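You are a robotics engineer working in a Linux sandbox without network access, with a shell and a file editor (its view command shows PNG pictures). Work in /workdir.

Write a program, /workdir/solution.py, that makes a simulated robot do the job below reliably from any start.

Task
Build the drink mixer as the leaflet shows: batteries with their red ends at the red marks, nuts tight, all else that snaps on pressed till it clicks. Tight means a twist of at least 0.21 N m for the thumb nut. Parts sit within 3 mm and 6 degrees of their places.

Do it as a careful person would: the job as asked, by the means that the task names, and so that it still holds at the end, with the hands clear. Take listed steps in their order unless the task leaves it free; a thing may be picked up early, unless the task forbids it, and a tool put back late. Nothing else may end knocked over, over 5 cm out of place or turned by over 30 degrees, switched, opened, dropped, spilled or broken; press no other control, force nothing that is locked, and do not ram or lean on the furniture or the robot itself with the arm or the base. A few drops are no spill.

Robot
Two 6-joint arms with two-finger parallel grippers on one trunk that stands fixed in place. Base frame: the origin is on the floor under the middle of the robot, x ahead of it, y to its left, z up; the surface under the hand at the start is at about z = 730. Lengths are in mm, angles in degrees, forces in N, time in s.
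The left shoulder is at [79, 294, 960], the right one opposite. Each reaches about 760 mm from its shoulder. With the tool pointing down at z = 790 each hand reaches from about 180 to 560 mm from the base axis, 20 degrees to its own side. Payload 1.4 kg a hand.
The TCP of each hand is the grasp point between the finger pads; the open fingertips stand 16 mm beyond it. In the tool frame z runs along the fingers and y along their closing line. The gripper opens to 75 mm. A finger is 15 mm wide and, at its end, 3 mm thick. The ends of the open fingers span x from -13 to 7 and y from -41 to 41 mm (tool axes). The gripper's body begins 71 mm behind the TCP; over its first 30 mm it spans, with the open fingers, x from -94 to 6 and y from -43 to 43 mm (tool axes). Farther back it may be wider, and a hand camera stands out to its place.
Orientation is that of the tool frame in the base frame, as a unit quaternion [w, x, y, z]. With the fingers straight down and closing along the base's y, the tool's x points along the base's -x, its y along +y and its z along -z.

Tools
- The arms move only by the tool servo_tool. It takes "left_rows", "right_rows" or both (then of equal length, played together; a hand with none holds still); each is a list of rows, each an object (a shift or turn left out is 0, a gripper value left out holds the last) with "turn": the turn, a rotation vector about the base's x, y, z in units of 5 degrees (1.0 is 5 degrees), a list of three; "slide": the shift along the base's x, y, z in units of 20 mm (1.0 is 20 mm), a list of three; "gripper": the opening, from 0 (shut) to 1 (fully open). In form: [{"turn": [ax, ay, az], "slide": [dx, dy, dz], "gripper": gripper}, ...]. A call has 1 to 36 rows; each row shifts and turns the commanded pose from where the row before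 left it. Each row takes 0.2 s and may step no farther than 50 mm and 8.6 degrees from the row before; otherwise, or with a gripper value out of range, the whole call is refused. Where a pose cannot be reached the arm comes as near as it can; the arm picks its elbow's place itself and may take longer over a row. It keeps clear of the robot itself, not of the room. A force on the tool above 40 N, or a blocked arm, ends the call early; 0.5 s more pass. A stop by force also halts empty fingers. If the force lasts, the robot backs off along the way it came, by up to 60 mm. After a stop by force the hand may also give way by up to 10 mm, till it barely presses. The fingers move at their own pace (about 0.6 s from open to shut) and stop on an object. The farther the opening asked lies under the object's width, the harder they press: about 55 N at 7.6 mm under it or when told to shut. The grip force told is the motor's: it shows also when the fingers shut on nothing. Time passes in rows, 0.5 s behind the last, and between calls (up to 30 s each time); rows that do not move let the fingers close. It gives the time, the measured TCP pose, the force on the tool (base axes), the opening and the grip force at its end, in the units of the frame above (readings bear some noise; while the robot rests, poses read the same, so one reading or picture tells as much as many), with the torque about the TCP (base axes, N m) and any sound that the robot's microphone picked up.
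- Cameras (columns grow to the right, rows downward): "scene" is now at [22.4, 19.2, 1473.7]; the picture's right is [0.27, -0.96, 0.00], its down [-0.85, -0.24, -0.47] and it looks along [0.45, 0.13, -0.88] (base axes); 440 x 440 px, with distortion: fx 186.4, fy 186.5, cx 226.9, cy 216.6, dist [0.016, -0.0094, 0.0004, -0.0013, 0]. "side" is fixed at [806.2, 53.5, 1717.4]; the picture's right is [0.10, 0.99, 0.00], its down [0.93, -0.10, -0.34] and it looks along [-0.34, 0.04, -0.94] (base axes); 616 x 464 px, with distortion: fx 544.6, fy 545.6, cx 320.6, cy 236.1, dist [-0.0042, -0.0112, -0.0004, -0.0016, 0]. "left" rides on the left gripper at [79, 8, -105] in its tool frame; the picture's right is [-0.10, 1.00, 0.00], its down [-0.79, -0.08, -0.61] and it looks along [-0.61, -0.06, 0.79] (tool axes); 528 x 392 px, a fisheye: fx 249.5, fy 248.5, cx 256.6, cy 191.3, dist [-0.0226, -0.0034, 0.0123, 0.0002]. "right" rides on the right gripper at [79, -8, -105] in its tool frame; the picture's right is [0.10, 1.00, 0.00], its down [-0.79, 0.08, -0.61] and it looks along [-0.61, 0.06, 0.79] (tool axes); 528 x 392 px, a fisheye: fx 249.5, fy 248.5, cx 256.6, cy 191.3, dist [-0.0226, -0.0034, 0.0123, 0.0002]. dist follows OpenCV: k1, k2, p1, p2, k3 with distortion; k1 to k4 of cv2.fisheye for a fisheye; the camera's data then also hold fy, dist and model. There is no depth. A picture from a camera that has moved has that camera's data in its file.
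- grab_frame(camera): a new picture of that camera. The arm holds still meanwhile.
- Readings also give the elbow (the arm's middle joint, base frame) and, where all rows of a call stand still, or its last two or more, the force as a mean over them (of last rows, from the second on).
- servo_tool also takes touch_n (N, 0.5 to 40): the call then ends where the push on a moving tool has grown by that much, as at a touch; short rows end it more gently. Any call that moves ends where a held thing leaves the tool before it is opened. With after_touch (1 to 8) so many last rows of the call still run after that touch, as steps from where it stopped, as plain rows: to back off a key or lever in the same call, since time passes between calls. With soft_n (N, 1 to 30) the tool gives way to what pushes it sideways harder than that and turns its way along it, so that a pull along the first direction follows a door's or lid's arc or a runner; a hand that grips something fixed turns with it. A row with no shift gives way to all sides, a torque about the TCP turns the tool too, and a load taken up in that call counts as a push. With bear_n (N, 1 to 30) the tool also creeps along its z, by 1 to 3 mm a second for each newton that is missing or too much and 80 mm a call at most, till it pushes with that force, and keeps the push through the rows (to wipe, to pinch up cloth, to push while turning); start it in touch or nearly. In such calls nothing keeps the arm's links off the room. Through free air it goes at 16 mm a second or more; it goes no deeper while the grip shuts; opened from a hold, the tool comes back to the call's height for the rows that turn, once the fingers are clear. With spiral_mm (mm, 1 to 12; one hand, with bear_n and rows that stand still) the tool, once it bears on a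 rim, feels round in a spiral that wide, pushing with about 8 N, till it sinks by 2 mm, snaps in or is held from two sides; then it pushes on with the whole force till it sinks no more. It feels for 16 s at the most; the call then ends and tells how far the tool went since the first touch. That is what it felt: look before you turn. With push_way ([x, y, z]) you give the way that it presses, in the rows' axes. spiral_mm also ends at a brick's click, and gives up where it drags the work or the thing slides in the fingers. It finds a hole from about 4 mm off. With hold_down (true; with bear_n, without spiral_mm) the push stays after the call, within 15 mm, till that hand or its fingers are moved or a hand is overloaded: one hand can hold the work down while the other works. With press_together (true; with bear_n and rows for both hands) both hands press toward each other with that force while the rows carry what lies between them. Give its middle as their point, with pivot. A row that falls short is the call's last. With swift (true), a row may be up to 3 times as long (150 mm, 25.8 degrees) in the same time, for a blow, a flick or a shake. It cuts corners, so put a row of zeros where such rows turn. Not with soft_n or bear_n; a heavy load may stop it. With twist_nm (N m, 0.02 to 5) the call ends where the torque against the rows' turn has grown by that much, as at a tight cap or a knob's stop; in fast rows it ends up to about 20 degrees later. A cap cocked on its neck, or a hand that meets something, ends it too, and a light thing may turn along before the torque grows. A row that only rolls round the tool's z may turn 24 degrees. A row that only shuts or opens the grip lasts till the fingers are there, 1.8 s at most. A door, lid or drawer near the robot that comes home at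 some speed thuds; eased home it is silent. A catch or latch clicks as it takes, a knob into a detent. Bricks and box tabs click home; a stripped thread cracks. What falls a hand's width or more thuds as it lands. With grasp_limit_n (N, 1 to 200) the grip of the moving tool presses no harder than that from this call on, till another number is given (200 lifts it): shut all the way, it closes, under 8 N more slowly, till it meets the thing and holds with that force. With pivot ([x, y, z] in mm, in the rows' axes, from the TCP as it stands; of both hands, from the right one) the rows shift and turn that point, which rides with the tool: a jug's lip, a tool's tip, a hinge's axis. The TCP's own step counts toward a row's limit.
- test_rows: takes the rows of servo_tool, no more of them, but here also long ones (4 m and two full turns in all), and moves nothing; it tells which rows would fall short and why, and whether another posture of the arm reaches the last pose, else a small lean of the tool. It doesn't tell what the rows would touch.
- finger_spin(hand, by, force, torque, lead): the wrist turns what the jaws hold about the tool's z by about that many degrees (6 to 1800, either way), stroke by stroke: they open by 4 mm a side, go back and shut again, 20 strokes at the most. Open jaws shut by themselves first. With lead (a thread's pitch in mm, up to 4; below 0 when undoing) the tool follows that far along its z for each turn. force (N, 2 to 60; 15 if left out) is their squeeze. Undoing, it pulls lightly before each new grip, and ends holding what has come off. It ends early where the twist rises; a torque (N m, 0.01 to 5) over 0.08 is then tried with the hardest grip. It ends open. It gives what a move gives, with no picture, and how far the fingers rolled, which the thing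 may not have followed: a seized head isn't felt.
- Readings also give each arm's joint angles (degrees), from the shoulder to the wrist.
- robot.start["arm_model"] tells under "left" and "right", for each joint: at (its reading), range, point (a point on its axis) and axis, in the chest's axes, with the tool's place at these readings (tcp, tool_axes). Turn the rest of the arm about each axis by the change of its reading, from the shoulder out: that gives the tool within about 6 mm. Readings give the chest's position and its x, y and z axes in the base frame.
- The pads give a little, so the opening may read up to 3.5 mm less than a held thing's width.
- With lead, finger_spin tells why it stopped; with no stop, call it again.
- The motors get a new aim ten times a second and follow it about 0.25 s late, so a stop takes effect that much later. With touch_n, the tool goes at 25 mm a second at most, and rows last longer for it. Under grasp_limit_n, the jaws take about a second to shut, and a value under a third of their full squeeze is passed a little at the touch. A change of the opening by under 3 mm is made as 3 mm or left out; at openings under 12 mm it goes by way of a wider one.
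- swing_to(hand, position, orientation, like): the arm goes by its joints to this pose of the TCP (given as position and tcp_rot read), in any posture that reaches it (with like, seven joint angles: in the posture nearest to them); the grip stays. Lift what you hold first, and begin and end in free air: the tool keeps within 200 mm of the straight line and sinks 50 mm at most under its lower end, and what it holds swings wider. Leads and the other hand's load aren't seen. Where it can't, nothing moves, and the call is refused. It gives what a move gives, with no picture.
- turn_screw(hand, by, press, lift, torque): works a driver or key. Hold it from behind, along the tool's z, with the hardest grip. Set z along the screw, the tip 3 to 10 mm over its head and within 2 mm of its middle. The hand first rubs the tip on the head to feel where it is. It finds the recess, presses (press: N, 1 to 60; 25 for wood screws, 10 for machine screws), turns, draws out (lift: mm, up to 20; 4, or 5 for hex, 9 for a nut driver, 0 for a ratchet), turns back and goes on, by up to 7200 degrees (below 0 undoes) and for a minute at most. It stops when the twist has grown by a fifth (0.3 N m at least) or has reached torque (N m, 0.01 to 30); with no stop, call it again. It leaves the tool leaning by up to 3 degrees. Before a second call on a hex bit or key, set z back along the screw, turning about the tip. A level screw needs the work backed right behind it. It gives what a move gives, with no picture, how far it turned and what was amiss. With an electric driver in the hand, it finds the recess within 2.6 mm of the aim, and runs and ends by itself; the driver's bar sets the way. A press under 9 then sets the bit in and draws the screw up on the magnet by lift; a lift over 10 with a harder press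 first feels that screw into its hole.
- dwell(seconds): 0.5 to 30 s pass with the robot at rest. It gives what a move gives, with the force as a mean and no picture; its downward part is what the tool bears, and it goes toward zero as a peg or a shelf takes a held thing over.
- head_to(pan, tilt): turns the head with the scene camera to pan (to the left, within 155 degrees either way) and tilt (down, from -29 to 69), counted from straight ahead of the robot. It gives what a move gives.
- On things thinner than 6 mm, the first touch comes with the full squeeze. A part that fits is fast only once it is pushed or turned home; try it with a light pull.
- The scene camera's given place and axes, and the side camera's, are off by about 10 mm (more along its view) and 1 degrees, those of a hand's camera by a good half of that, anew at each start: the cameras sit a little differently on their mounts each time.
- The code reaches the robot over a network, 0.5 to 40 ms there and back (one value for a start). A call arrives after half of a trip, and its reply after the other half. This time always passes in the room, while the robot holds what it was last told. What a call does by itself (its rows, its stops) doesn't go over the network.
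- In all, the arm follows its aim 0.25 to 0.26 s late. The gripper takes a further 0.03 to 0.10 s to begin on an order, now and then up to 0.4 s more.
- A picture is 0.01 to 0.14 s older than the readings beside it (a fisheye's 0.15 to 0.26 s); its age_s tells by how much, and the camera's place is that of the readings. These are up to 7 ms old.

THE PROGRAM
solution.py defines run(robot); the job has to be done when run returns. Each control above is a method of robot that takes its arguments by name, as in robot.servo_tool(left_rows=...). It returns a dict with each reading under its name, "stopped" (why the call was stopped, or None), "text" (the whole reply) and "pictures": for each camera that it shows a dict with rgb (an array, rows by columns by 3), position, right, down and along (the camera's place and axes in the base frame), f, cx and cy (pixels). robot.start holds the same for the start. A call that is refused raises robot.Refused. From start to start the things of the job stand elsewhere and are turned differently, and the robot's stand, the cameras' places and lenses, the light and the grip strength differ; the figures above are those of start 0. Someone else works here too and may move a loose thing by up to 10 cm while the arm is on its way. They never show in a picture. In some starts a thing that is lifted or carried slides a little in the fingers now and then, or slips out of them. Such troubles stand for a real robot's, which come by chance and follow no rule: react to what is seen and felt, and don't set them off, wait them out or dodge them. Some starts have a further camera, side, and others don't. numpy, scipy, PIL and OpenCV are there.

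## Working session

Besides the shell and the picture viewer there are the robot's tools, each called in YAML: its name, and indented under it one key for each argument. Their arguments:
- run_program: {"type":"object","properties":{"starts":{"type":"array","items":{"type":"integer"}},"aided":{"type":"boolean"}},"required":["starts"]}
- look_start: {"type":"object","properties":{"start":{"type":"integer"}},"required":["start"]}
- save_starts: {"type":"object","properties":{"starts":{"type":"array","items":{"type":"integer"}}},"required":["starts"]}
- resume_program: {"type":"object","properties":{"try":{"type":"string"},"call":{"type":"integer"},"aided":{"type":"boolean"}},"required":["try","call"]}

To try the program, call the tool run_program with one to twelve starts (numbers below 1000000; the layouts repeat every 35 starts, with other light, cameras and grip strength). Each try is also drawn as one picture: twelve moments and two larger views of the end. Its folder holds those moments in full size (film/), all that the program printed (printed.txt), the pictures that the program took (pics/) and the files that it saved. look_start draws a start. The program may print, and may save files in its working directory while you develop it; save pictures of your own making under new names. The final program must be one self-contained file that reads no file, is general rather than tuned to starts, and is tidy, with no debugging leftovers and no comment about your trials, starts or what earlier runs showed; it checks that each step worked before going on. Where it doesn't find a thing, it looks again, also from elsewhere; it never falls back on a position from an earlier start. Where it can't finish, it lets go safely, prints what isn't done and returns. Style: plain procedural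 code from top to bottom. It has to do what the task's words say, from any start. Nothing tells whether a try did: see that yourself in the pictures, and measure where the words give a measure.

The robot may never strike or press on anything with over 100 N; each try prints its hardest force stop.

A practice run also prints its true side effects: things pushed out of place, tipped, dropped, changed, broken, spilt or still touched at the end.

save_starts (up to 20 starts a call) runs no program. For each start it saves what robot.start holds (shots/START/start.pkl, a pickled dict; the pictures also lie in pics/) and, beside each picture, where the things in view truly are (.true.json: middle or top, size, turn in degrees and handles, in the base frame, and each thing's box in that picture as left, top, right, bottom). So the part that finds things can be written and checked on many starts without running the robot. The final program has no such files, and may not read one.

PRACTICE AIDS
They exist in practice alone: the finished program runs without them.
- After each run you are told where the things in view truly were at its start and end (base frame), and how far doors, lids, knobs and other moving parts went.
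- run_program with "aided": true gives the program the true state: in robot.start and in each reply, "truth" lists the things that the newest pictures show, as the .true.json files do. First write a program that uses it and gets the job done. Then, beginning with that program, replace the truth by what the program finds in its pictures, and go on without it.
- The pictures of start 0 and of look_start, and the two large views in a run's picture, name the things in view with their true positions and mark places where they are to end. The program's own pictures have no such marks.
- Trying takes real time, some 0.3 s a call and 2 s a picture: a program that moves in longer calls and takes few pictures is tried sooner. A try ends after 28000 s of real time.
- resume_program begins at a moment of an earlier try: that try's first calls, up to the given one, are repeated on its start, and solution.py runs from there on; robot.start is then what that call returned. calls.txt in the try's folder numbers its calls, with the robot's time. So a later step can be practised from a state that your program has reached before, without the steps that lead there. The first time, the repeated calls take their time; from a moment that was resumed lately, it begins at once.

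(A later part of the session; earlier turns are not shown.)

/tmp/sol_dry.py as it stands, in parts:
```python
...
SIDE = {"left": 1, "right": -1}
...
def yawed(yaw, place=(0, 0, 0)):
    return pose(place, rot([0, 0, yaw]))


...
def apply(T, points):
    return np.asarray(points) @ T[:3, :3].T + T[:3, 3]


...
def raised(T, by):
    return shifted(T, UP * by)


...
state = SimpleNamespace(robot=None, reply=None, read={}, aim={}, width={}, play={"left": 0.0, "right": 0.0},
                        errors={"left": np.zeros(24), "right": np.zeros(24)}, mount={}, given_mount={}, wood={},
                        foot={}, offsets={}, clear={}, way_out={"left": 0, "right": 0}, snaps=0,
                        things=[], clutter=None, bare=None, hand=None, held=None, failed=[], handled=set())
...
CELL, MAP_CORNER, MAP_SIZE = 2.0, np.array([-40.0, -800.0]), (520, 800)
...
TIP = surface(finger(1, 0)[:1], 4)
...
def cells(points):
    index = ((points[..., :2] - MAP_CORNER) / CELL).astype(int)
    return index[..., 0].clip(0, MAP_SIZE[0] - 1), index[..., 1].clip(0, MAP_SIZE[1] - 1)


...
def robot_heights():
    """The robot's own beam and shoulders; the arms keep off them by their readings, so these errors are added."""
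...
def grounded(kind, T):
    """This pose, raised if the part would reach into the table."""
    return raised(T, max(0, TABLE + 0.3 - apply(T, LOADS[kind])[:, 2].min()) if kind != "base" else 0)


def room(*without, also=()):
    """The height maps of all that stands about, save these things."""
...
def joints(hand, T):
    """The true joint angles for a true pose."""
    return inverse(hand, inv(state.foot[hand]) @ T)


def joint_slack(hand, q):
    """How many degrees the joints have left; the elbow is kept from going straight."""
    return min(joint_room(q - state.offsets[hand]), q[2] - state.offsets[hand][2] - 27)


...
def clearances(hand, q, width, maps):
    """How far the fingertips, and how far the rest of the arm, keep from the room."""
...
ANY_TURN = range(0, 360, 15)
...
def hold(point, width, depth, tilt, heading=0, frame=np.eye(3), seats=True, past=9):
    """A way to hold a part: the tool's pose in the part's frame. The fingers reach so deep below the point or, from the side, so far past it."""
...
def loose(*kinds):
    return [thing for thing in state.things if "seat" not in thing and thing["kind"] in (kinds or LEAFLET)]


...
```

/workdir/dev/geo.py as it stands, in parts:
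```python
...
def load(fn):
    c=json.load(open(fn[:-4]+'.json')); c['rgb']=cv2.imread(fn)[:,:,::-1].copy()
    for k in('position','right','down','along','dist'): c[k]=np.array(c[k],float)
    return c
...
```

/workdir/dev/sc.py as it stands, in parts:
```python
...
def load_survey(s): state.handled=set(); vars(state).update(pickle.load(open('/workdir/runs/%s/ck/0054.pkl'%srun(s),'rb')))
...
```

```bash
cd /workdir && cat src/10_geometry.py src/45_robot.py
```

```text
# ---------------------------------------------------------------- geometry

TABLE = 730.0
UP = np.array([0.0, 0.0, 1.0])
DOWN = np.diag([-1.0, 1.0, -1.0])
SIDE = {"left": 1, "right": -1}
OTHER = {"left": "right", "right": "left"}
JOINT_LOW = np.array([-148.0, -88, 22, -88, 2, -118])
JOINT_HIGH = np.array([173.0, 118, 175, 88, 178, 118])
UPPER_ARM, FOREARM = 264.0, np.hypot(245, 60)
STIFFNESS = np.array([80.0, 80, 80, 10, 10, 10])


def norm(v):
    return np.linalg.norm(v, axis=-1)


def unit(v):
    return v / (norm(v)[..., None] + 1e-12)


def wrap(angle, period=360):
    return (angle + period / 2) % period - period / 2


def rot(vector):
    """The rotation matrix of a rotation vector in degrees."""
    return cv2.Rodrigues(np.radians(np.array(vector, float)))[0]


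def rotvec(R):
    return np.degrees(cv2.Rodrigues(np.ascontiguousarray(R[:3, :3]))[0].ravel())


def pose(place=(0, 0, 0), R=np.eye(3)):
    T = np.eye(4)
    T[:3, :3], T[:3, 3] = R, place
    return T


def step_pose(six):
    return pose(six[:3], rot(six[3:]))


def yawed(yaw, place=(0, 0, 0)):
    return pose(place, rot([0, 0, yaw]))


def yaw_of(T):
    return np.degrees(np.arctan2(T[1, 0], T[0, 0]))


def tilt_of(T):
    return np.degrees(np.arccos(np.clip(T[2, 2], -1, 1)))


def inv(T):
    return pose(-T[:3, :3].T @ T[:3, 3], T[:3, :3].T)


def apply(T, points):
    return np.asarray(points) @ T[:3, :3].T + T[:3, 3]


def shifted(T, by):
    return pose(T[:3, 3] + by, T[:3, :3])


def raised(T, by):
    return shifted(T, UP * by)


def gap(A, B):
    """The shift and the turn, in base axes, that lead from pose A to pose B."""
    return B[:3, 3] - A[:3, 3], rotvec(B[:3, :3] @ A[:3, :3].T)


def between(A, B, share):
    shift, turn = gap(A, B)
    return pose(A[:3, 3] + shift * share, rot(turn * share) @ A[:3, :3])


def pointing(heading, tilt, roll=0):
    """Tool axes: fingers down, tilted up toward the heading, then rolled about themselves."""
    return rot([0, 0, heading]) @ rot([0, -tilt, 0]) @ rot([0, 0, roll]) @ DOWN


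def bearing(hand, place):
    """The heading from a hand's shoulder to a place."""
    return np.degrees(np.arctan2(place[1] - 300 * SIDE[hand], place[0] - 60))


def reach(hand, place):
    return np.hypot(place[1] - 300 * SIDE[hand], place[0] - 60)


def forward(hand, q):
    """The tool's pose at these joint angles, and each joint's place and axis."""
    s = SIDE[hand]
    T = pose([60, 300 * s, 960])
    links = ([0, 0, 0], [20, 0, 0], [0, 0, 264], [245, 0, 60], [0, 0, -74], [0, 0, 0])
    axes = np.array([[0, 0, -s], [0, 1, 0], [0, 1, 0], [0, 1, 0], [s, 0, 0], [0, 0, s]], float)
    places, directions = [], []
    for link, axis, angle in zip(links, axes, q - np.array([0, 0, 90, 90, 90, 0])):
        T = T @ pose(link, rot(axis * angle))
        places.append(T[:3, 3])
        directions.append(T[:3, :3] @ axis)
    return T @ pose([-44, 0, -166.3], DOWN), np.array(places), np.array(directions)


def inverse(hand, T):
    """The joint angles for a tool pose; beyond its reach the arm comes out straight."""
    s = SIDE[hand]
    wrist = T[:3, 3] - T[:3, :3] @ [44, 0, 166.3] - [60, 300 * s, 960]
    heading = math.atan2(wrist[1], wrist[0])
    M = rot([0, 0, -math.degrees(heading)]) @ T[:3, :3] @ DOWN
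    pitch, sway, roll = math.atan2(M[0, 2], M[2, 2]), math.asin(max(-1, min(1, -M[1, 2]))), math.atan2(M[1, 0], M[1, 1])
    out = math.hypot(wrist[0], wrist[1]) + 74 * math.sin(pitch) - 20
    up = wrist[2] + 74 * math.cos(pitch)
    bend = math.acos(max(-1, min(1, (out ** 2 + up ** 2 - UPPER_ARM ** 2 - FOREARM ** 2) / (2 * UPPER_ARM * FOREARM))))
    shoulder = math.atan2(out, up) - math.atan2(FOREARM * math.sin(bend), UPPER_ARM + FOREARM * math.cos(bend))
    elbow = bend + math.atan2(60, 245)
    return np.degrees([-s * heading, shoulder, elbow, pitch + math.pi - shoulder - elbow, math.pi / 2 + s * sway, s * roll])


def joint_room(q):
    return min((q - JOINT_LOW).min(), (JOINT_HIGH - q).min())


def project(view, points):
    """The pixels at which a hand camera sees these points."""
    p = (np.asarray(points) - view["T"][:3, 3]) @ view["T"][:3, :3]
    r = np.hypot(p[..., 0], p[..., 1]) + 1e-9
    angle = np.arctan2(r, p[..., 2])
    a2, k = np.minimum(angle * angle, 2.0), view["dist"]
    scale = angle * (1 + a2 * (k[0] + a2 * (k[1] + a2 * (k[2] + a2 * k[3])))) / r
    return p[..., :2] * scale[..., None] * view["focal"] + view["centre"]


def lens_rays(view, pixels):
    """The directions, in the camera's axes, in which these pixels look."""
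    p = (np.asarray(pixels, float) - view["centre"]) / view["focal"]
    r = norm(p) + 1e-9
    angle, k = r, view["dist"]
    for _ in range(6):
        a2 = angle * angle
        angle = r / (1 + a2 * (k[0] + a2 * (k[1] + a2 * (k[2] + a2 * k[3]))))
    return np.concatenate([p * (np.sin(angle) / r)[..., None], np.cos(angle)[..., None]], -1)


def sample(image, pixels):
    flat = np.asarray(pixels, np.float32).reshape(-1, 2)
    grid = np.resize(flat, (len(flat) // 1024 + 1, 1024, 2))
    values = cv2.remap(image, grid, None, cv2.INTER_LINEAR)
    return values.reshape(-1, *image.shape[2:])[:len(flat)].reshape(*pixels.shape[:-1], *image.shape[2:])
# ---------------------------------------------------------------- the robot

state = SimpleNamespace(robot=None, reply=None, read={}, aim={}, width={}, play={"left": 0.0, "right": 0.0},
                        errors={"left": np.zeros(24), "right": np.zeros(24)}, mount={}, given_mount={}, wood={},
                        foot={}, offsets={}, clear={}, way_out={"left": 0, "right": 0}, snaps=0,
                        things=[], clutter=None, bare=None, hand=None, held=None, failed=[], handled=set())


class Trouble(Exception):
    """A step did not go as it should."""


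def note(reply):
    for hand in SIDE:
        w, x, y, z = reply[hand + "_tcp_rot"]
        T = pose(reply[hand + "_position"], Rotation.from_quat([x, y, z, w]).as_matrix())
        swing = inverse(hand, T)[0] - inverse(hand, state.read.get(hand, T))[0]
        state.play[hand] = np.clip(state.play[hand] + swing / 0.15, -1, 1)
        state.read[hand], state.width[hand] = T, reply[hand + "_gripper_width"]
    state.reply = reply
    listen(reply)
    return reply


def listen(reply):
    state.snaps += sum("heard" in line and ("snap" in line or "click" in line) for line in reply["text"].splitlines())


def tool(hand):
    """Where the hand's TCP truly is."""
    return true_flange(hand, state.read[hand], state.errors[hand], state.play[hand])


def as_read(hand, T):
    return read_flange(hand, T, state.errors[hand], state.play[hand])


def row(shift=(0, 0, 0), turn=(0, 0, 0)):
    return {"slide": [float(v) / 20 for v in shift], "turn": [float(v) / 5 for v in turn]}


def rows_along(start, path, pace):
    """Rows that lead through these poses, at most pace mm each."""
    rows = []
    for goal in path:
        shift, turn = gap(start, goal)
        count = math.ceil(max(norm(shift) / pace, norm(turn) / 8, 1e-6))
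        rows += [row(shift / count, turn / count)] * count
        start = goal
    return rows


def servo(hand, rows, **options):
    """Plays rows and keeps track of the commanded pose. Tells whether they ran to their end."""
    for first in range(0, len(rows), 36):
        reply = note(state.robot.servo_tool(**{hand + "_rows": rows[first:first + 36]}, **options))
        if reply["stopped"] or "out of reach" in reply["text"]:
            state.aim[hand] = state.read[hand]
            if state.held and "left the tool" in reply["text"]:
                raise Trouble(f"the {state.held['kind']} slipped out of the fingers")
            return False
        for step in rows[first:first + 36]:
            aim = state.aim.get(hand, state.read[hand])
            state.aim[hand] = pose(aim[:3, 3] + 20 * np.array(step.get("slide", 0)), rot(5 * np.array(step.get("turn", [0, 0, 0]))) @ aim[:3, :3])
    return True


def steer(hand, path, pace=5, **options):
    """Commands the hand along these poses, whatever holds it back."""
    return servo(hand, rows_along(state.aim[hand], [as_read(hand, T) for T in path], pace) + [{}], **options)


def follow(hand, path, pace=35, **options):
    """Moves a free hand from where it is along these poses."""
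    state.aim[hand] = state.read[hand]
    return steer(hand, path, pace, **options)


def nudge(hand, T, share):
    """Moves the joints gently a share of the way to this pose; a nearly straight elbow, which would swing far, is spared."""
    q = inverse(hand, state.read[hand])
    start, places, axes = forward(hand, q)
    slopes = np.r_[np.radians(np.cross(axes, start[:3, 3] - places)).T, 3 * axes.T]
    shift, turn = gap(start, as_read(hand, T))
    change = share * np.linalg.solve(slopes.T @ slopes + 0.3 * np.eye(6), slopes.T @ np.r_[shift, 3 * turn])
    path = [forward(hand, on_the_way)[0] for on_the_way in np.linspace(q, q + change, math.ceil(np.abs(change).max() / 1.3) + 1)[1:]]
    return servo(hand, rows_along(start, path, 10) + [{}])


def settle(hand, T, within=0.8):
    """Nudges the hand, which trails its command, until it stands at this pose."""
    state.aim[hand] = state.read[hand]
    for tried in range(11):
        shift, turn = gap(tool(hand), T)
        if max(norm(shift), norm(turn)) < within * (1 + max(tried - 3, 0) / 4) or not nudge(hand, T, 1 if norm(shift) > 3 else 0.8):
            break
        if norm(gap(state.read[hand], state.aim[hand])[0]) > 25:
            relax(hand)
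            break
    state.aim[hand] = state.read[hand]
    if norm(gap(tool(hand), T)[0]) > 5 + within:
        trace("  held back", *gap(tool(hand), T), state.reply[hand + "_wrist_force"])  #D
        raise Trouble("the hand is held back")


def jaws(hand, width, **options):
    return servo(hand, [{"gripper": float(np.clip(width / 75, 0, 1))}, {}], **options)


def raw_picture(hand):
    reply = state.robot.grab_frame(camera=hand)
    listen(reply)
    shot = reply["pictures"][hand]
    axes = Rotation.from_matrix(np.array([shot["right"], shot["down"], shot["along"]]).T).as_matrix()
    return {"hand": hand, "rgb": shot["rgb"], "focal": np.array([shot["f"], shot["fy"]]), "centre": np.array([shot["cx"], shot["cy"]]),
            "dist": shot["dist"], "T": pose(shot["position"], axes), "read": state.read[hand], "play": state.play[hand]}


@functools.cache
def lens_field(height, width):
    field = np.zeros((height, width), np.float32)
    field[3:-3, 3:-3] = np.hypot(*np.ogrid[3 - height // 2:height // 2 - 3, 3 - width // 2:width // 2 - 3]) < 250
    return field


def develop(view, hands):
    """Adds the colours, as shares of the table's, and what hides the view."""
    view["colour"] = view["rgb"].astype(np.float32) / state.wood[view["hand"]]
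    view["field"], view["hands"] = lens_field(*view["rgb"].shape[:2]), hands
    return view


def picture(hand):
    view = raw_picture(hand)
    view["tool"] = true_flange(hand, view["T"] @ inv(state.given_mount[hand]), state.errors[hand], view["play"])
    view["T"], view["clear"] = view["tool"] @ state.mount[hand], True
    return develop(view, [(gripper(state.width[hand]), view["tool"]), (gripper(state.width[OTHER[hand]]), tool(OTHER[hand]))])


def press(hand, newtons, at):
    """Bears straight down through this point: each soft joint is asked for the torque that takes."""
    q = inverse(hand, state.read[hand])
    T, places, axes = forward(hand, q)
    torques = np.cross(axes, T[:3, 3] + at - tool(hand)[:3, 3] - places)[:, 2] * newtons / 1000
    return servo(hand, rows_along(state.aim[hand], [forward(hand, q - np.degrees(torques / STIFFNESS))[0]], 10) + [{}] * 2)


def relax(hand):
    """Takes the command back to where the hand stands, for as long as that eases it and does not just move it."""
    before = np.inf
    for _ in range(4):
        lead = norm(gap(state.aim[hand], state.read[hand])[0])
        if not 1.5 < lead < 0.7 * before:
            break
        servo(hand, rows_along(state.aim[hand], [state.read[hand]], 15) + [{}])
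        before = lead
    state.aim[hand] = state.read[hand]


def lower(hand, T, most=9.0):
    """Lets the hand straight down to this pose, steering it on the way, till it is there or bears on something.
    Gives how far above the pose it stays."""
    sunk = 0
    for _ in range(60):
        shift, turn = gap(tool(hand), T)
        lead, twist = gap(state.read[hand], state.aim[hand])
        if shift[2] > -0.7 or lead[2] < -most - 8 * (sunk > 1):
            break
        aside = 0.7 * shift[:2] - 0.5 * lead[:2] * (norm(lead[:2]) > 6)
        down = np.clip(-shift[2] / 2 - 4, 2.5, 22) if lead[2] > -6 else 2.5
        if not servo(hand, rows_along(pose(), [pose([*aside, -down], rot(0.5 * turn * (norm(twist) < 4)))], 6) + [{}]):
            break
        sunk = gap(tool(hand), T)[0][2] - shift[2]
    return -gap(tool(hand), T)[0][2]
```

```bash
cd /workdir && cat > /tmp/q21.py <<'E'
import sys; sys.argv=['x']
exec(open('/workdir/dev/dry4.py').read().split("if __name__=='__main__':\n    for s in map")[0])
load_survey(21)
import os
if os.path.exists('/tmp/stock21.pkl'): state.things,state.clutter,state.bare=pickle.load(open('/tmp/stock21.pkl','rb'))
t=loose('nut')[1]; maps=room(t)
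print(state.errors)
rh=robot_heights(); i,j=cells(np.array([100.,-125])); print(rh[i,j], MAP_CORNER[0]+CELL*np.nonzero(rh[:,j])[0].max())
print(state.clutter[95:130,j])
for hand in SIDE:
  for tilt in (-55,-48,-40,-30,-20,-10,0,10,20,35,48):
    g=hold((0,0,8),27.2,5,tilt); o=[]
    for turn in ANY_TURN:
        T=grounded('nut',t['T'])@yawed(turn)@g['G']
        s=min(joint_slack(hand,joints(hand,raised(T,u))) for u in (0,45))
        if s>-2:
            c=np.min([clearances(hand,joints(hand,raised(T,u)),41,maps) for u in (0,20,45)],0)
            o.append('%d:%d/%d/%d'%(turn,s,*c))
    print(hand,tilt,*o)
E
python3 /tmp/q21.py; ls runs | grep -E "start(21|56|91|126|161|196)$"; grep -h "nut" runs/*start126/trace.txt | head
```

```text
{'left': array([-0.5,  0.5, -0.1,  0. , -0.4, -0.2,  0.6, -0.3, -0.2, -1.6,  0.9,  1.8, -0. ,  0. ,  0. ,  0. ,  0. ,  0. ,  0.5,  0.1, -0.6,  0.2,  0. , -1.8]), 'right': array([ 0.5, -0.5, -2.1, -0.1, -0.9, -0.1, -0.6,  0.4, -0.4,  0.1, -0.5,  0.1, -0. ,  0. ,  0. ,  0.1,  0. ,  0. ,  0.8,  0.9, -1.1, -0. ,  0. , -0.3])}
860.9053 168.0
[1010.   860.9  860.9  860.9  860.9  860.9  860.9  860.9  860.9  860.9  730.   730.   730.   730.   730.   730.   730.   730.   730.   730.   730.   730.   730.   730.   730.   730.   730.   730.
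  730.   730.   730.   730.   730.   730.   730. ]
left -55 15:2/0/-41 30:32/-1/-41 45:18/-1/-41 165:11/-1/-41 180:34/-1/-41 195:9/-1/-41
left -48 15:10/0/-20 30:38/-1/-20 45:19/-1/-20 165:11/-1/-21 180:34/-1/-21 195:15/-1/-21
left -40 15:20/-1/4 30:35/-1/-1 45:15/-1/-1 165:8/-1/-1 180:28/-1/-1 195:24/-1/-1 210:1/-1/-1
left -30 0:8/-1/-1 15:25/-1/-1 30:32/-1/-1 45:14/-1/-1 165:7/-1/-1 180:25/-1/-1 195:28/-1/-1 210:11/-1/-1
left -20 0:17/-1/-1 15:29/-1/-1 30:28/-1/-1 45:12/-1/-1 165:6/-1/-1 180:22/-1/-1 195:31/-1/-1 210:20/-1/-1 225:7/-1/-1 345:4/-1/-1
left -10 0:25/-1/-1 15:32/-1/-1 30:25/-1/-1 45:9/-1/-1 165:3/-1/-1 180:19/-1/-1 195:33/-1/-1 210:27/-1/-1 225:20/-1/-1 240:13/-1/-1 255:7/-1/-1 270:2/-1/-1 285:0/-1/-1 300:2/-1/-1 315:6/-1/-1 330:12/-1/-1 345:19/-1/-1
left 0 0:32/-1/-1 15:34/-1/-1 30:21/-1/-1 45:5/-1/-1 165:0/-1/-1 180:15/-1/-1 195:30/-1/-1 210:32/-1/-1 225:30/-1/-1 240:28/-1/-1 255:27/-1/-1 270:26/-1/-1 285:25/-1/-1 300:26/-1/-1 315:27/-1/-1 330:28/-1/-1 345:30/-1/-1
left 10 0:36/-1/-1 15:32/-1/-1 30:17/-1/-1 45:1/-1/-1 180:11/-1/-1 195:26/-1/-1 210:36/-1/-1 225:39/-1/-1 240:41/-1/-1 255:42/-1/-1 270:43/-1/-1 285:44/-1/-1 300:44/-1/-1 315:43/-1/-1 330:41/-1/-1 345:39/-1/-1
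left 20 0:40/-1/-1 15:28/-1/-1 30:12/-1/-1 180:6/-1/-1 195:21/-1/-1 210:38/-1/-1 225:46/-1/-1 240:52/-1/-1 255:57/-1/-1 270:60/-1/-1 285:61/-1/-1 300:61/-1/-1 315:58/-1/-1 330:53/-1/-1 345:47/-1/-1
left 35 0:39/-1/-1 15:21/-1/-1 30:4/-1/-1 195:14/-1/-1 210:32/-1/-1 225:51/-1/-1 240:59/-1/-1 255:61/-1/-1 270:58/-1/-1 285:56/-1/-1 300:57/-1/-1 315:60/-1/-1 330:63/-1/-1 345:57/-1/-1
left 48 0:34/-1/-1 15:12/-1/-1 195:5/-1/-1 210:26/-1/-1 225:41/-1/-1 240:48/-1/-1 255:50/-1/-1 270:45/-1/-1 285:43/-1/-1 300:44/-1/-1 315:49/-1/-1 330:52/-1/-1 345:44/-1/-1
right -55 0:12/-1/-41 15:6/0/-41 30:2/-1/-41 45:0/-1/-41 60:0/-1/-41 75:1/-1/-41 90:5/-1/-41 105:10/-1/-41 120:18/-1/-41 135:27/-1/-41 150:38/-1/-41 165:37/-1/-41 180:24/-1/-41 195:9/-1/-41 270:4/-1/-41 285:19/-1/-41 300:33/-1/-41 315:42/-1/-41 330:30/-1/-41 345:20/-1/-41
right -48 0:18/-1/-20 15:13/0/-20 30:8/-1/-20 45:6/-1/-20 60:6/-1/-20 75:8/-1/-20 90:11/-1/-20 105:17/-1/-20 120:24/-1/-20 135:33/-1/-20 150:44/-1/-21 165:34/-1/-21 180:21/-1/-21 195:7/-1/-21 270:2/-1/-20 285:17/-1/-20 300:30/-1/-20 315:42/-1/-20 330:36/-1/-20 345:26/-1/-20
right -40 0:28/-1/7 15:23/-1/4 30:19/-1/-1 45:17/-1/-1 60:17/-1/-1 75:18/-1/-1 90:21/-1/-1 105:26/-1/-1 120:33/-1/-1 135:41/-1/-1 150:39/-1/-1 165:28/-1/-1 180:17/-1/-1 195:5/-1/-1 270:1/-1/-1 285:13/-1/-1 300:25/-1/-1 315:36/-1/-1 330:44/-1/-1 345:35/-1/2
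right -30 0:36/-1/-1 15:31/-1/-1 30:28/-1/-1 45:26/-1/-1 60:26/-1/-1 75:27/-1/-1 90:30/-1/-1 105:34/-1/-1 120:40/-1/-1 135:43/-1/-1 150:35/-1/-1 165:25/-1/-1 180:15/-1/-1 195:6/-1/-1 270:1/-1/-1 285:12/-1/-1 300:22/-1/-1 315:32/-1/-1 330:41/-1/-1 345:42/-1/-1
right -20 0:44/-1/-1 15:40/-1/-1 30:38/-1/-1 45:36/-1/-1 60:36/-1/-1 75:37/-1/-1 90:39/-1/-1 105:42/-1/-1 120:43/-1/-1 135:37/-1/-1 150:30/-1/-1 165:23/-1/-1 180:15/-1/-1 195:1/-1/-1 285:13/-1/-1 300:20/-1/-1 315:28/-1/-1 330:35/-1/-1 345:42/-1/-1
right -10 0:39/-1/-1 15:42/-1/-1 30:45/-1/-1 45:46/-1/-1 60:46/-1/-1 75:45/-1/-1 90:43/-1/-1 105:40/-1/-1 120:36/-1/-1 135:32/-1/-1 150:27/-1/-1 165:22/-1/-1 180:11/-1/-1 285:5/-1/-1 300:20/-1/-1 315:25/-1/-1 330:31/-1/-1 345:35/-1/-1
right 0 0:32/-1/-1 15:33/-1/-1 30:35/-1/-1 45:35/-1/-1 60:35/-1/-1 75:35/-1/-1 90:34/-1/-1 105:32/-1/-1 120:30/-1/-1 135:28/-1/-1 150:25/-1/-1 165:18/-1/-1 180:2/-1/-1 300:14/-1/-1 315:25/-1/-1 330:27/-1/-1 345:30/-1/-1
right 10 0:25/-1/-1 15:25/-1/-1 30:25/-1/-1 45:25/-1/-1 60:25/-1/-1 75:25/-1/-1 90:25/-1/-1 105:25/-1/-1 120:25/-1/-1 135:25/-1/-1 150:25/-1/-1 165:10/-1/-1 300:5/-1/-1 315:21/-1/-1 330:25/-1/-1 345:25/-1/-1
right 20 0:20/-1/-1 15:18/-1/-1 30:16/-1/-1 45:15/-1/-1 60:15/-1/-1 75:15/-1/-1 90:17/-1/-1 105:19/-1/-1 120:22/-1/-1 135:25/-1/-1 150:16/-1/-1 165:1/-1/-1 315:11/-1/-1 330:25/-1/-1 345:23/-1/-1
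right 35 0:14/-1/-1 15:8/-1/-1 30:3/-1/-1 45:0/-1/-1 60:0/-1/-1 75:2/-1/-1 90:6/-1/-1 105:12/-1/-1 120:19/-1/-1 135:18/-1/-1 150:1/-1/-1 330:13/-1/-1 345:22/-1/-1
right 48 0:14/-1/-1 15:3/-1/-1 90:0/-1/-1 105:10/-1/-1 120:21/-1/-1 135:3/-1/-1 330:-1/-1/-1 345:16/-1/-1
027_start21
036_start126
037_start161
038_start196
54 found nut 0.61@406,-139,729 0.43@185,-126,729 0.14@521,-297,728
72 MOVE nut [ 185.9 -126.8] to [265. -70.] ('right', 1) tilt 30 ease 12
77   fit nut [-1.3 -1.   0.3] [-0.  0. -0.] m 0.56 c 0.97
81   fit nut [ 0.4 -0.1  0.4] [-0.  0. -0.] m 0.49 c 0.97
87   fit nut [0.  0.  0.6] [-0.  0. -0.] m 0.46 c 0.97
89   shut nut [0.1 0.  0.2] [0.1 0.  0.1] w 27.0
105   fit nut [-0.5 -1.1  0.1] [-0.  0.  0.] m 0.50 c 0.97
```

```bash
cd /workdir; sed -n 1,60p src/20_shapes.py; cat >> /tmp/q21.py <<'E'
g=hold((0,0,8),27.2,5,-40); T=grounded('nut',t['T'])@g['G']
tips=apply(T,np.vstack([TIP+[0,20.5,0],TIP*[1,-1,1]-[0,20.5,0]])); print(tips.min(0),tips.max(0))
i,j=cells(tips); bad=tips[:,2]<=maps[0][i,j]; print(tips[bad][:10],maps[0][i,j][bad][:10])
E
python3 /tmp/q21.py | tail -14
```

```text
# ---------------------------------------------------------------- shapes
# A shape is a list of pieces: upright drums, which may taper and have a bore, and convex blocks.

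def drum(low, high, radius, top=None, bore=0, at=(0, 0)):
    return {"low": low, "high": high, "radius": radius, "top": top or radius, "bore": bore, "at": np.array([*at, 0.0])}


def hull(corners):
    corners = np.array(corners, float)
    return {"corners": corners, "planes": np.unique(ConvexHull(corners).equations.round(5), axis=0)}


def block(xs, ys, zs):
    return hull([(x, y, z) for x in xs for y in ys for z in zs])


def circle(radius, z, count):
    angles = 2 * np.pi * (np.arange(count) + 0.5) / count
    return np.c_[radius * np.cos(angles), radius * np.sin(angles), np.full(count, z)]


def line(start, end, spacing):
    """Points along a straight edge, clear of its ends, each with the edge's direction."""
    count = int(np.clip(norm(end - start) / spacing, 2, 24))
    return np.c_[start + np.outer((np.arange(count) + 0.7) / (count + 0.4), end - start), np.tile(unit(end - start), (count, 1))]


def edges(shape, eye):
    """Points and directions along the rims, flanks and edges that a shape may show to this eye."""
    found = []
    for piece in shape:
        if "planes" in piece:
            found += [line(piece["corners"][k], piece["corners"][k + bit], 4) for k in range(8) for bit in (1, 2, 4) if not k & bit]
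            continue
        for radius, z in ((piece["radius"], piece["low"]), (piece["top"], piece["high"]), (piece["bore"], piece["high"])):
            if radius > 3:
                rim = circle(radius, z, int(12 + radius * 1.3))
                found.append(np.c_[rim + piece["at"], unit(np.cross(UP, rim))])
        toward, slope = eye - piece["at"], (piece["top"] - piece["radius"]) / (piece["high"] - piece["low"])
        opening = (piece["radius"] + slope * (toward[2] - piece["low"])) / (norm(toward[:2]) + 1e-6)
        if abs(opening) < 0.9 and piece["high"] - piece["low"] > 3:
            for angle in math.atan2(toward[1], toward[0]) + np.array([-1, 1]) * math.acos(opening):
                out = np.array([math.cos(angle), math.sin(angle), 0])
                found.append(line(piece["at"] + out * piece["radius"] + UP * piece["low"],
                                  piece["at"] + out * piece["top"] + UP * piece["high"], 2.5))
    return np.vstack(found)


def hides(shape, points, eye, grown):
    """Which of these points the shape, grown by so much, hides from the eye."""
    hidden, way = np.zeros(len(points), bool), eye - points + 1e-7
    for piece in shape:
        if "planes" in piece:
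            normals = piece["planes"][:, :3]
            rate = way @ normals.T
            crossing = (grown - piece["planes"][:, 3] - points @ normals.T) / rate
            hidden |= np.where(rate < 0, crossing, 0).max(1).clip(0) < np.where(rate > 0, crossing, 1).min(1).clip(None, 1)
            continue
        p = points - piece["at"]
        first, last = np.sort((np.array([[piece["low"] - grown], [piece["high"] + grown]]) - p[:, 2]) / way[:, 2], 0).clip(0, 1)
right 20 0:20/-1/-1 15:18/-1/-1 30:16/-1/-1 45:15/-1/-1 60:15/-1/-1 75:15/-1/-1 90:17/-1/-1 105:19/-1/-1 120:22/-1/-1 135:25/-1/-1 150:16/-1/-1 165:1/-1/-1 315:11/-1/-1 330:25/-1/-1 345:23/-1/-1
right 35 0:14/-1/-1 15:8/-1/-1 30:3/-1/-1 45:0/-1/-1 60:0/-1/-1 75:2/-1/-1 90:6/-1/-1 105:12/-1/-1 120:19/-1/-1 135:18/-1/-1 150:1/-1/-1 330:13/-1/-1 345:22/-1/-1
right 48 0:14/-1/-1 15:3/-1/-1 90:0/-1/-1 105:10/-1/-1 120:21/-1/-1 135:3/-1/-1 330:-1/-1/-1 345:16/-1/-1
[ 165.4 -151.5  733.4] [195.6 -99.5 754.6]
[[ 178.9 -105.   734. ]
 [ 176.  -105.   736.9]
 [ 174.3 -105.   734.9]
 [ 175.8 -101.4  736.2]
 [ 172.5 -105.   736.4]
 [ 173.4 -103.4  735.6]
 [ 170.7 -105.   737.9]
 [ 171.8 -101.4  739.5]
 [ 170.7 -103.4  737.9]
 [ 170.7 -105.   741.4]] [737. 737. 737. 737. 737. 737. 744. 744. 744. 744.]
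```

View /workdir/v/a.png

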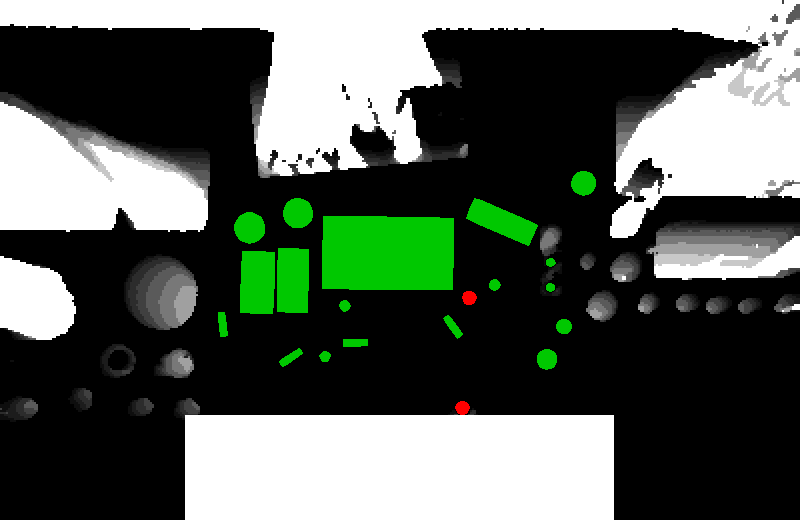

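```bash
cd /workdir && cat dev/sc.py | head -40; mv /tmp/stock21.pkl /tmp/stock21.old; python3 /tmp/q21.py | grep -E "^right -(40|30)|^left -40|^[0-9]"; cat src/42_find.py | sed -n 1,225p
```

```text
exec(open('/workdir/dev/lay.py').read().split("if __name__=='__main__':\n    ims")[0])
def srun(s): return '%03d_start%d'%(26+s//12,s)
def load_survey(s): state.handled=set(); vars(state).update(pickle.load(open('/workdir/runs/%s/ck/0054.pkl'%srun(s),'rb')))
def survey_views(s):
    return [develop(v,v['hands']) for v in pickle.load(open('/workdir/runs/%s/ck/views0054.pkl'%srun(s),'rb'))]
def report(s):
    L=layout(s); mid=lambda t:apply(t['T'],MIDDLES[t['kind']])
    pairs=[];miss=[]
    for t in L:
        c=[(norm(mid(o)[:2]-mid(t)[:2]),o) for o in state.things if o['kind']==t['kind']]
        if c and min(c,key=lambda x:x[0])[0]<25: pairs.append((t,min(c,key=lambda x:x[0])[1]))
        else: miss.append((t['kind'],mid(t).round()[:2].tolist()))
    false=[(o['kind'],mid(o).round()[:2].tolist(),round(o['score'],2)) for o in state.things if o['kind'] in COL and not any(o is p[1] for p in pairs)]
    ex={k:[(*mid(o)[:2].astype(int).tolist(),round(float(o['score']),2)) for o in state.things if o['kind']==k] for k in('knob','motor','cap','tray')}
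    low=[(o['kind'],round(float(o['score']),2)) for t,o in pairs if o['score']<.42]
    print(s,'e%.0f'%max(norm(mid(t)[:2]-mid(o)[:2]) for t,o in pairs),*(['MISS',miss] if miss else []),*(['FALSE',false] if false else []),low or '',*[k[0]+':'+(' '.join(map(str,v[0])) if v else 'NONE') for k,v in ex.items()])
if __name__=='__main__':
    for s in range(35): load_survey(s); report(s)
860.9053 168.0
left -40 15:20/-1/4 30:35/-1/-1 45:15/-1/-1 165:8/-1/-1 180:28/-1/-1 195:24/-1/-1 210:1/-1/-1
right -40 0:28/-1/7 15:23/-1/4 30:19/-1/-1 45:17/-1/-1 60:17/-1/-1 75:18/-1/-1 90:21/-1/-1 105:26/-1/-1 120:33/-1/-1 135:41/-1/-1 150:39/-1/-1 165:28/-1/-1 180:17/-1/-1 195:5/-1/-1 270:1/-1/-1 285:13/-1/-1 300:25/-1/-1 315:36/-1/-1 330:44/-1/-1 345:35/-1/2
right -30 0:36/-1/-1 15:31/-1/-1 30:28/-1/-1 45:26/-1/-1 60:26/-1/-1 75:27/-1/-1 90:30/-1/-1 105:34/-1/-1 120:40/-1/-1 135:43/-1/-1 150:35/-1/-1 165:25/-1/-1 180:15/-1/-1 195:6/-1/-1 270:1/-1/-1 285:12/-1/-1 300:22/-1/-1 315:32/-1/-1 330:41/-1/-1 345:42/-1/-1
# ---------------------------------------------------------------- finding the parts
# A paint is a range of log(red / green), log(blue / green) and log(green), all zero for the table.

PAINTS = {"red": ((0.5, -0.4, -4), (4, 0.7, 2)), "teal": ((-4, 0.03, -2), (-0.25, 0.62, 2)), "blue": ((-4, 0.6, -2.5), (0, 4, 2)),
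          "brass": ((-0.05, -4, -2), (0.5, -0.33, 2)), "dark": ((-0.35, -0.1, -4), (0.3, 0.7, -0.95)),
          "pale": ((-0.25, 0.1, -0.55), (0.06, 0.55, 2)), "grey": ((-0.3, 0.14, -1.3), (0.08, 0.65, 2))}
AREA = ((160, 860), (-620, 620))
OBLONG = ("base", "tray", "cover", "bridge")
LYING = rot([0, 90, 0])
RESTS = {kind: [pose()] for kind in SHAPES}
RESTS["battery"] = [pose([0, 0, 7.3], LYING)]
RESTS["sleeve"] = [pose([0, 0, 8]), pose([-57, 0, 9], LYING)]
RESTS["whisk"] = [pose(), pose([-56, 0, 10.5], rot([0, 87.6, 0]))]
RESTS["beaker"] = [pose(), pose([-45, 0, 26.8], rot([0, 88.7, 0]))]
RESTS["motor"] = [pose(), pose([-20, 0, 20], LYING)]
RESTS["cap"] = [pose(), pose([-18, 0, 24.4], LYING)]
RESTS["knob"] = [pose(), pose([-8, 0, 10.6], LYING)]
COUNTS = {"base": 1, "tray": 1, "cover": 1, "bridge": 1, "beaker": 1, "sleeve": 2, "cap": 1, "motor": 1, "dish": 1, "whisk": 1,
          "battery": 4, "nut": 2, "knob": 1, "ring": 2}


def lattice(xs, ys, zs):
    return np.array([(x, y, z) for x in xs for y in ys for z in zs], float)


def outline(x, y, z):
    return np.vstack([lattice(np.linspace(-x, x, 5), (-y, y), [z]), lattice((-x, x), np.linspace(-y, y, 5), [z])])


def spot(paint, z, inner, outer):
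    return [(paint, 1, np.vstack([circle(inner, z, 8), circle(inner * 0.6, z, 4)])), (paint, -1, circle(outer, z, 12))]


def roller(paint, radius, length):
    along = np.linspace(0.15, 0.85, 4) * length
    beside = np.r_[lattice([0], (-radius - 9, radius + 9), along), lattice([0], (-radius / 2, radius / 2), (-9, length + 9))]
    return [(paint, 1, lattice([-0.8 * radius], (-radius / 3, radius / 3), along)), (paint, -1, beside)]


# Points of each part that show a paint, and points beside it that do not, each group with its weight.
PROBES = {
    "base": [("pale", 0.6, lattice((-40, 20, 80, 122), (-64, -25, 25, 64), [24])), ("dark", 0.6, outline(28, 57, 36) - [86, 0, 0]),
             ("teal", 0.6, outline(28, 57, 42) - [86, 0, 0]), ("pale", -0.6, outline(142, 84, 24)), ("dark", -0.6, outline(42, 71, 36) - [86, 0, 0])],
    "battery": [("teal", 0.65, lattice([0], [0], (-17, -10, -3, 4))), ("red", 0.6, lattice([0], [0], (15, 18))),
                ("teal", -0.6, lattice([0], (-12, 12), (-15, 0))), ("red", -0.6, lattice([0], (-12, 12), [16]))],
    "knob": spot("red", 12, 6, 17),
    "cover": [("teal", 1, outline(27, 56, 6)), ("teal", -1, outline(38, 67, 6))],
    "tray": [("grey", 1, outline(56, 24, 4)), ("grey", -1, outline(70, 38, 4))],
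    "dish": spot("grey", 6, 24, 37),
    "beaker": spot("dark", 90, 18, 36),
    "sleeve": [("dark", 1, lattice([0], [0], range(15, 112, 16))), ("dark", -1, np.vstack([circle(20, z, 6) for z in (70, 105)]))],
    "bridge": [("pale", 1, outline(63, 17, 12)), ("pale", -0.8, outline(74, 28, 12)), ("pale", -0.3, circle(5, 12, 3))],
    "ring": spot("blue", 6, 8, 17),
    "nut": spot("brass", 12, 10, 20),
    "whisk": [("grey", 0.8, circle(7, 105, 6)), ("grey", -1, circle(25, 105, 8)), ("grey", 0.4, circle(4, 5, 3)), ("grey", -0.4, circle(21, 5, 8))],
    "motor": spot("grey", 40, 15, 27),
    "cap": spot("red", 30, 19, 32),
}
PROBES_LYING = {
    "sleeve": [("dark", 1, lattice([0], [0], range(8, 112, 16))), ("dark", -1, np.r_[lattice([0], (-18, 18), (20, 57, 94)), [[0, 0, -12], [0, 0, 125]]])],
    "whisk": [("grey", 0.6, lattice([0], (-6, 6), (95, 105))), ("grey", 0.3, lattice([0], [0], (4, 25, 45, 65))),
              ("grey", -1, np.r_[lattice([0], (-11, 11), (25, 65)), lattice([0], (-23, 23), [100]), [[0, 0, 122]]])],
    "beaker": roller("grey", 27, 90),
    "motor": roller("grey", 20, 40),
    "cap": roller("red", 24, 36),
    "knob": roller("red", 10, 17),
}


def probes(kind, T):
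    """The paints, weights and points by which a part at this pose is known."""
    if abs(T[2, 2]) > 0.7:
        return [(paint, weight, apply(T, points)) for paint, weight, points in PROBES[kind]]
    across = unit(np.cross(UP, T[:3, 2]))
    T = pose(T[:3, 3], np.c_[np.cross(across, T[:3, 2]), across, T[:3, 2]])
    return [(paint, weight, apply(T, points)) for paint, weight, points in PROBES_LYING.get(kind, PROBES[kind])]


def tones(view):
    red, green, blue = np.moveaxis(np.log(cv2.GaussianBlur(view["colour"], (0, 0), 0.6) + 0.03), -1, 0)
    return np.dstack([red - green, blue - green, green])


def is_wood(view):
    redness, blueness, brightness = np.moveaxis(tones(view), -1, 0)
    return (redness > -0.09) & (redness < 0.08) & (blueness > -0.2) & (blueness < 0.11) & (brightness > -1.1)


def painted(view, paint):
    """How well each pixel matches a paint, and whether it shows the room at all."""
    if paint not in view:
        low, high = np.array(PAINTS[paint], np.float32)
        inside = np.minimum(tones(view) - low, high - tones(view)) / np.float32([0.15, 0.1, 0.4])
        shown = view["field"] * view["clear"]
        view[paint] = (255 * np.dstack([np.clip(inside.min(2) + 0.5, 0, 1) * shown, shown])).astype(np.uint8)
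    return view[paint]


def add_depth(views, things):
    """Enters in each picture how far off, pixel by pixel, these things hide what lies behind them."""
    for view in views:
        depth = np.full(view["field"].shape, np.inf, np.float32)
        for thing in things:
            points = apply(thing["T"], SKINS[thing["kind"]])
            pixels = np.round(project(view, points)).astype(int).clip(0, np.array(depth.shape[::-1]) - 1)
            np.minimum.at(depth, (pixels[:, 1], pixels[:, 0]), norm(points - view["T"][:3, 3]).astype(np.float32))
        view["depth"] = np.minimum(view.get("depth", np.inf), cv2.erode(depth, np.ones((3, 3))))


def laid_out(view, image, x, y, z):
    """An image of this picture laid onto a level grid, and how far each point of the grid is from the camera."""
    eye = view["T"][:3, 3]
    away = np.sqrt(((x - eye[0]) ** 2 + (z - eye[2]) ** 2).astype(np.float32)[:, None] + ((y - eye[1]) ** 2).astype(np.float32))
    return cv2.remap(image, plane_pixels(view, x, y, z), None, cv2.INTER_NEAREST if image.ndim == 2 else cv2.INTER_LINEAR), away


def paint_layer(paint, views, x, y, z):
    """The share of the pictures that show this paint, at each point of a level grid."""
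    total = np.zeros((len(x), len(y), 2), np.float32)
    for view in views:
        depth, away = laid_out(view, view["depth"], x, y, z)
        total += laid_out(view, painted(view, paint), x, y, z)[0] * (away < depth + 6)[..., None]
    return total[..., 0] / (total[..., 1] + 30 + 8 * len(views))


def likely_places(kind, rest, views, area, count):
    """The poses in this area at which a part's probes meet their paints best."""
    x, y = (low - 150 + 2.0 * np.arange(4 * int((high - low + 300) / 8)) for low, high in area)
    yaws = [0] if kind not in OBLONG and tilt_of(rest) < 1 else range(-90, 90 if kind == "sleeve" else 270, 4 if kind == "base" else 6)
    best, best_yaw, layers = np.full((len(x) - 150, len(y) - 150), -9, np.float32), np.zeros((len(x) - 150, len(y) - 150)), {}
    for yaw in yaws:
        score = np.zeros_like(best)
        for paint, weight, points in probes(kind, yawed(yaw) @ rest):
            for i, j, level in np.round(points / [2, 2, 6]).astype(int).clip([-75, -75, 0], 74):
                if (paint, level) not in layers:
                    layers[paint, level] = paint_layer(paint, views, x, y, TABLE + 6 * level)
                score += np.float32(weight / len(points)) * layers[paint, level][75 + i:i - 75, 75 + j:j - 75]
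        best_yaw[score > best] = yaw
        best = np.maximum(best, score)
    best = cv2.GaussianBlur(best, (0, 0), 0.7)
    i, j = np.nonzero((best == ndimage.maximum_filter(best, 15)) & (best > 0.12))
    return [yawed(best_yaw[i[k], j[k]], [x[75 + i[k]], y[75 + j[k]], TABLE]) @ rest for k in np.argsort(-best[i, j])[:count]]


def open_to(view, points, others):
    eye = view["T"][:3, 3]
    free = np.ones(len(points), bool)
    for shape, place in others:
        free &= ~hides(shape, apply(inv(place), points), apply(inv(place), eye), 0)
    return free


def paint_match(kind, T, views, others):
    score = 0
    for paint, weight, points in probes(kind, T):
        total = sum(open_to(view, points, [*others, *view["hands"]]) @ sample(painted(view, paint), project(view, points)).astype(float)
                    for view in views)
        score += weight * total[0] / (total[1] + 100)
    return score


def nearest_views(views, T, others, count):
    middle = T[None, :3, 3] + 10 * UP
    seeing = [view for view in views if sample(view["field"] * view["clear"], project(view, middle))[0] > 0.99 and open_to(view, middle, others)[0]]
    return sorted(seeing, key=lambda view: norm(view["T"][:3, 3] - middle[0]))[:count]


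def shapes_near(things, place, radius=260):
    return [(SHAPES[thing["kind"]], thing["T"]) for thing in things if norm(thing["T"][:2, 3] - place[:2]) < radius]


def leeway(kind):
    """How far, in mm and degrees, a part that stands about may be from a first guess."""
    return [3, 3, 1.2, 1, 1, 6] if kind == "battery" else [3, 3, 1, 0.3, 0.3, 4]


def guesses(kind, views, known, count):
    """Likely poses of a part, batch by batch: on the table each way it can rest, then, if it may have been dropped, on the base."""
    for rest in RESTS[kind]:
        poses = likely_places(kind, rest, views, AREA, count)
        in_tray = [any(overlaps(kind, raised(T, -4), other) for other in known if other["kind"] == "tray") for T in poses]
        yield [raised(T, 4 * inside) for T, inside in zip(poses, in_tray)]
    for rest in RESTS[kind] if kind in state.handled and known else []:
        base = known[0]["T"]
        for level in (24, 36) if kind == "battery" else (24,):
            poses = likely_places(kind, raised(rest, level), views, base[:2, 3, None] + [-150, 150], count)
            yield [T for T in poses if (np.abs(apply(inv(base) @ T, MIDDLES[kind])[:2]) < [130, 72]).all()]


def judged(kind, T, views, known):
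    """A guess fitted to the pictures, with a score from 0 to 1."""
    middle = apply(T, MIDDLES[kind])
    others = shapes_near(known, middle)
    seeing = nearest_views(views, pose(middle), others, 8) or nearest_views(views, pose(middle), [], 8)
    others += [(SHAPES[part["kind"]], T @ part["seat"]) for part in mounted() if kind == "base"]
    if not seeing:
        return {"kind": kind, "T": T, "score": 0}
    fallen, fits = kind != "battery" and tilt_of(T) > 45, []
    for turn in (0, -12, 12, 168, 180, 192)[:3 if kind == "sleeve" else 6] if fallen else [0]:
        start = slide_onto(SHAPES[kind], yawed(turn, middle) @ shifted(T, -middle), seeing[:4], 16 if fallen else 4, others)
        fits.append(fit(SHAPES[kind], start, seeing, leeway(kind), others, pose(apply(start, MIDDLES[kind]))))
    T, match = max(fits, key=lambda result: result[1])
    return {"kind": kind, "T": T, "score": match * np.clip(paint_match(kind, T, seeing, others) / 0.7, 0, 1)}


def search(kind, views, known, wanted, earlier, seats):
    """Candidates for a kind of part, best first; those near where such a part was before count a little more."""
    found = []
    for batch in itertools.chain([earlier + seats], guesses(kind, views, known, wanted + 7)):
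        for T in batch:
            if any(T is seat for seat in seats) or not any(overlaps(kind, T, other) for other in known):
                found.append(judged(kind, T, views, known))
                found[-1]["score"] += 0.07 * any(norm(T[:2, 3] - before[:2, 3]) < 130 for before in earlier)
        found.sort(key=lambda thing: -thing["score"])
        found = [thing for n, thing in enumerate(found) if not any(overlaps(kind, thing["T"], other) for other in found[:n])]
        if sum(thing["score"] > 0.45 for thing in found) >= wanted:
            break
    return found


def overlaps(kind, T, other):
    """Whether a part at this pose would stand inside another."""
    middle = apply(inv(other["T"]) @ T, MIDDLES[kind])
    solid = [dict(piece, bore=0) for piece in SHAPES[other["kind"]]]
    return hides(solid, middle[None], middle + 0.5, 4)[0]
```

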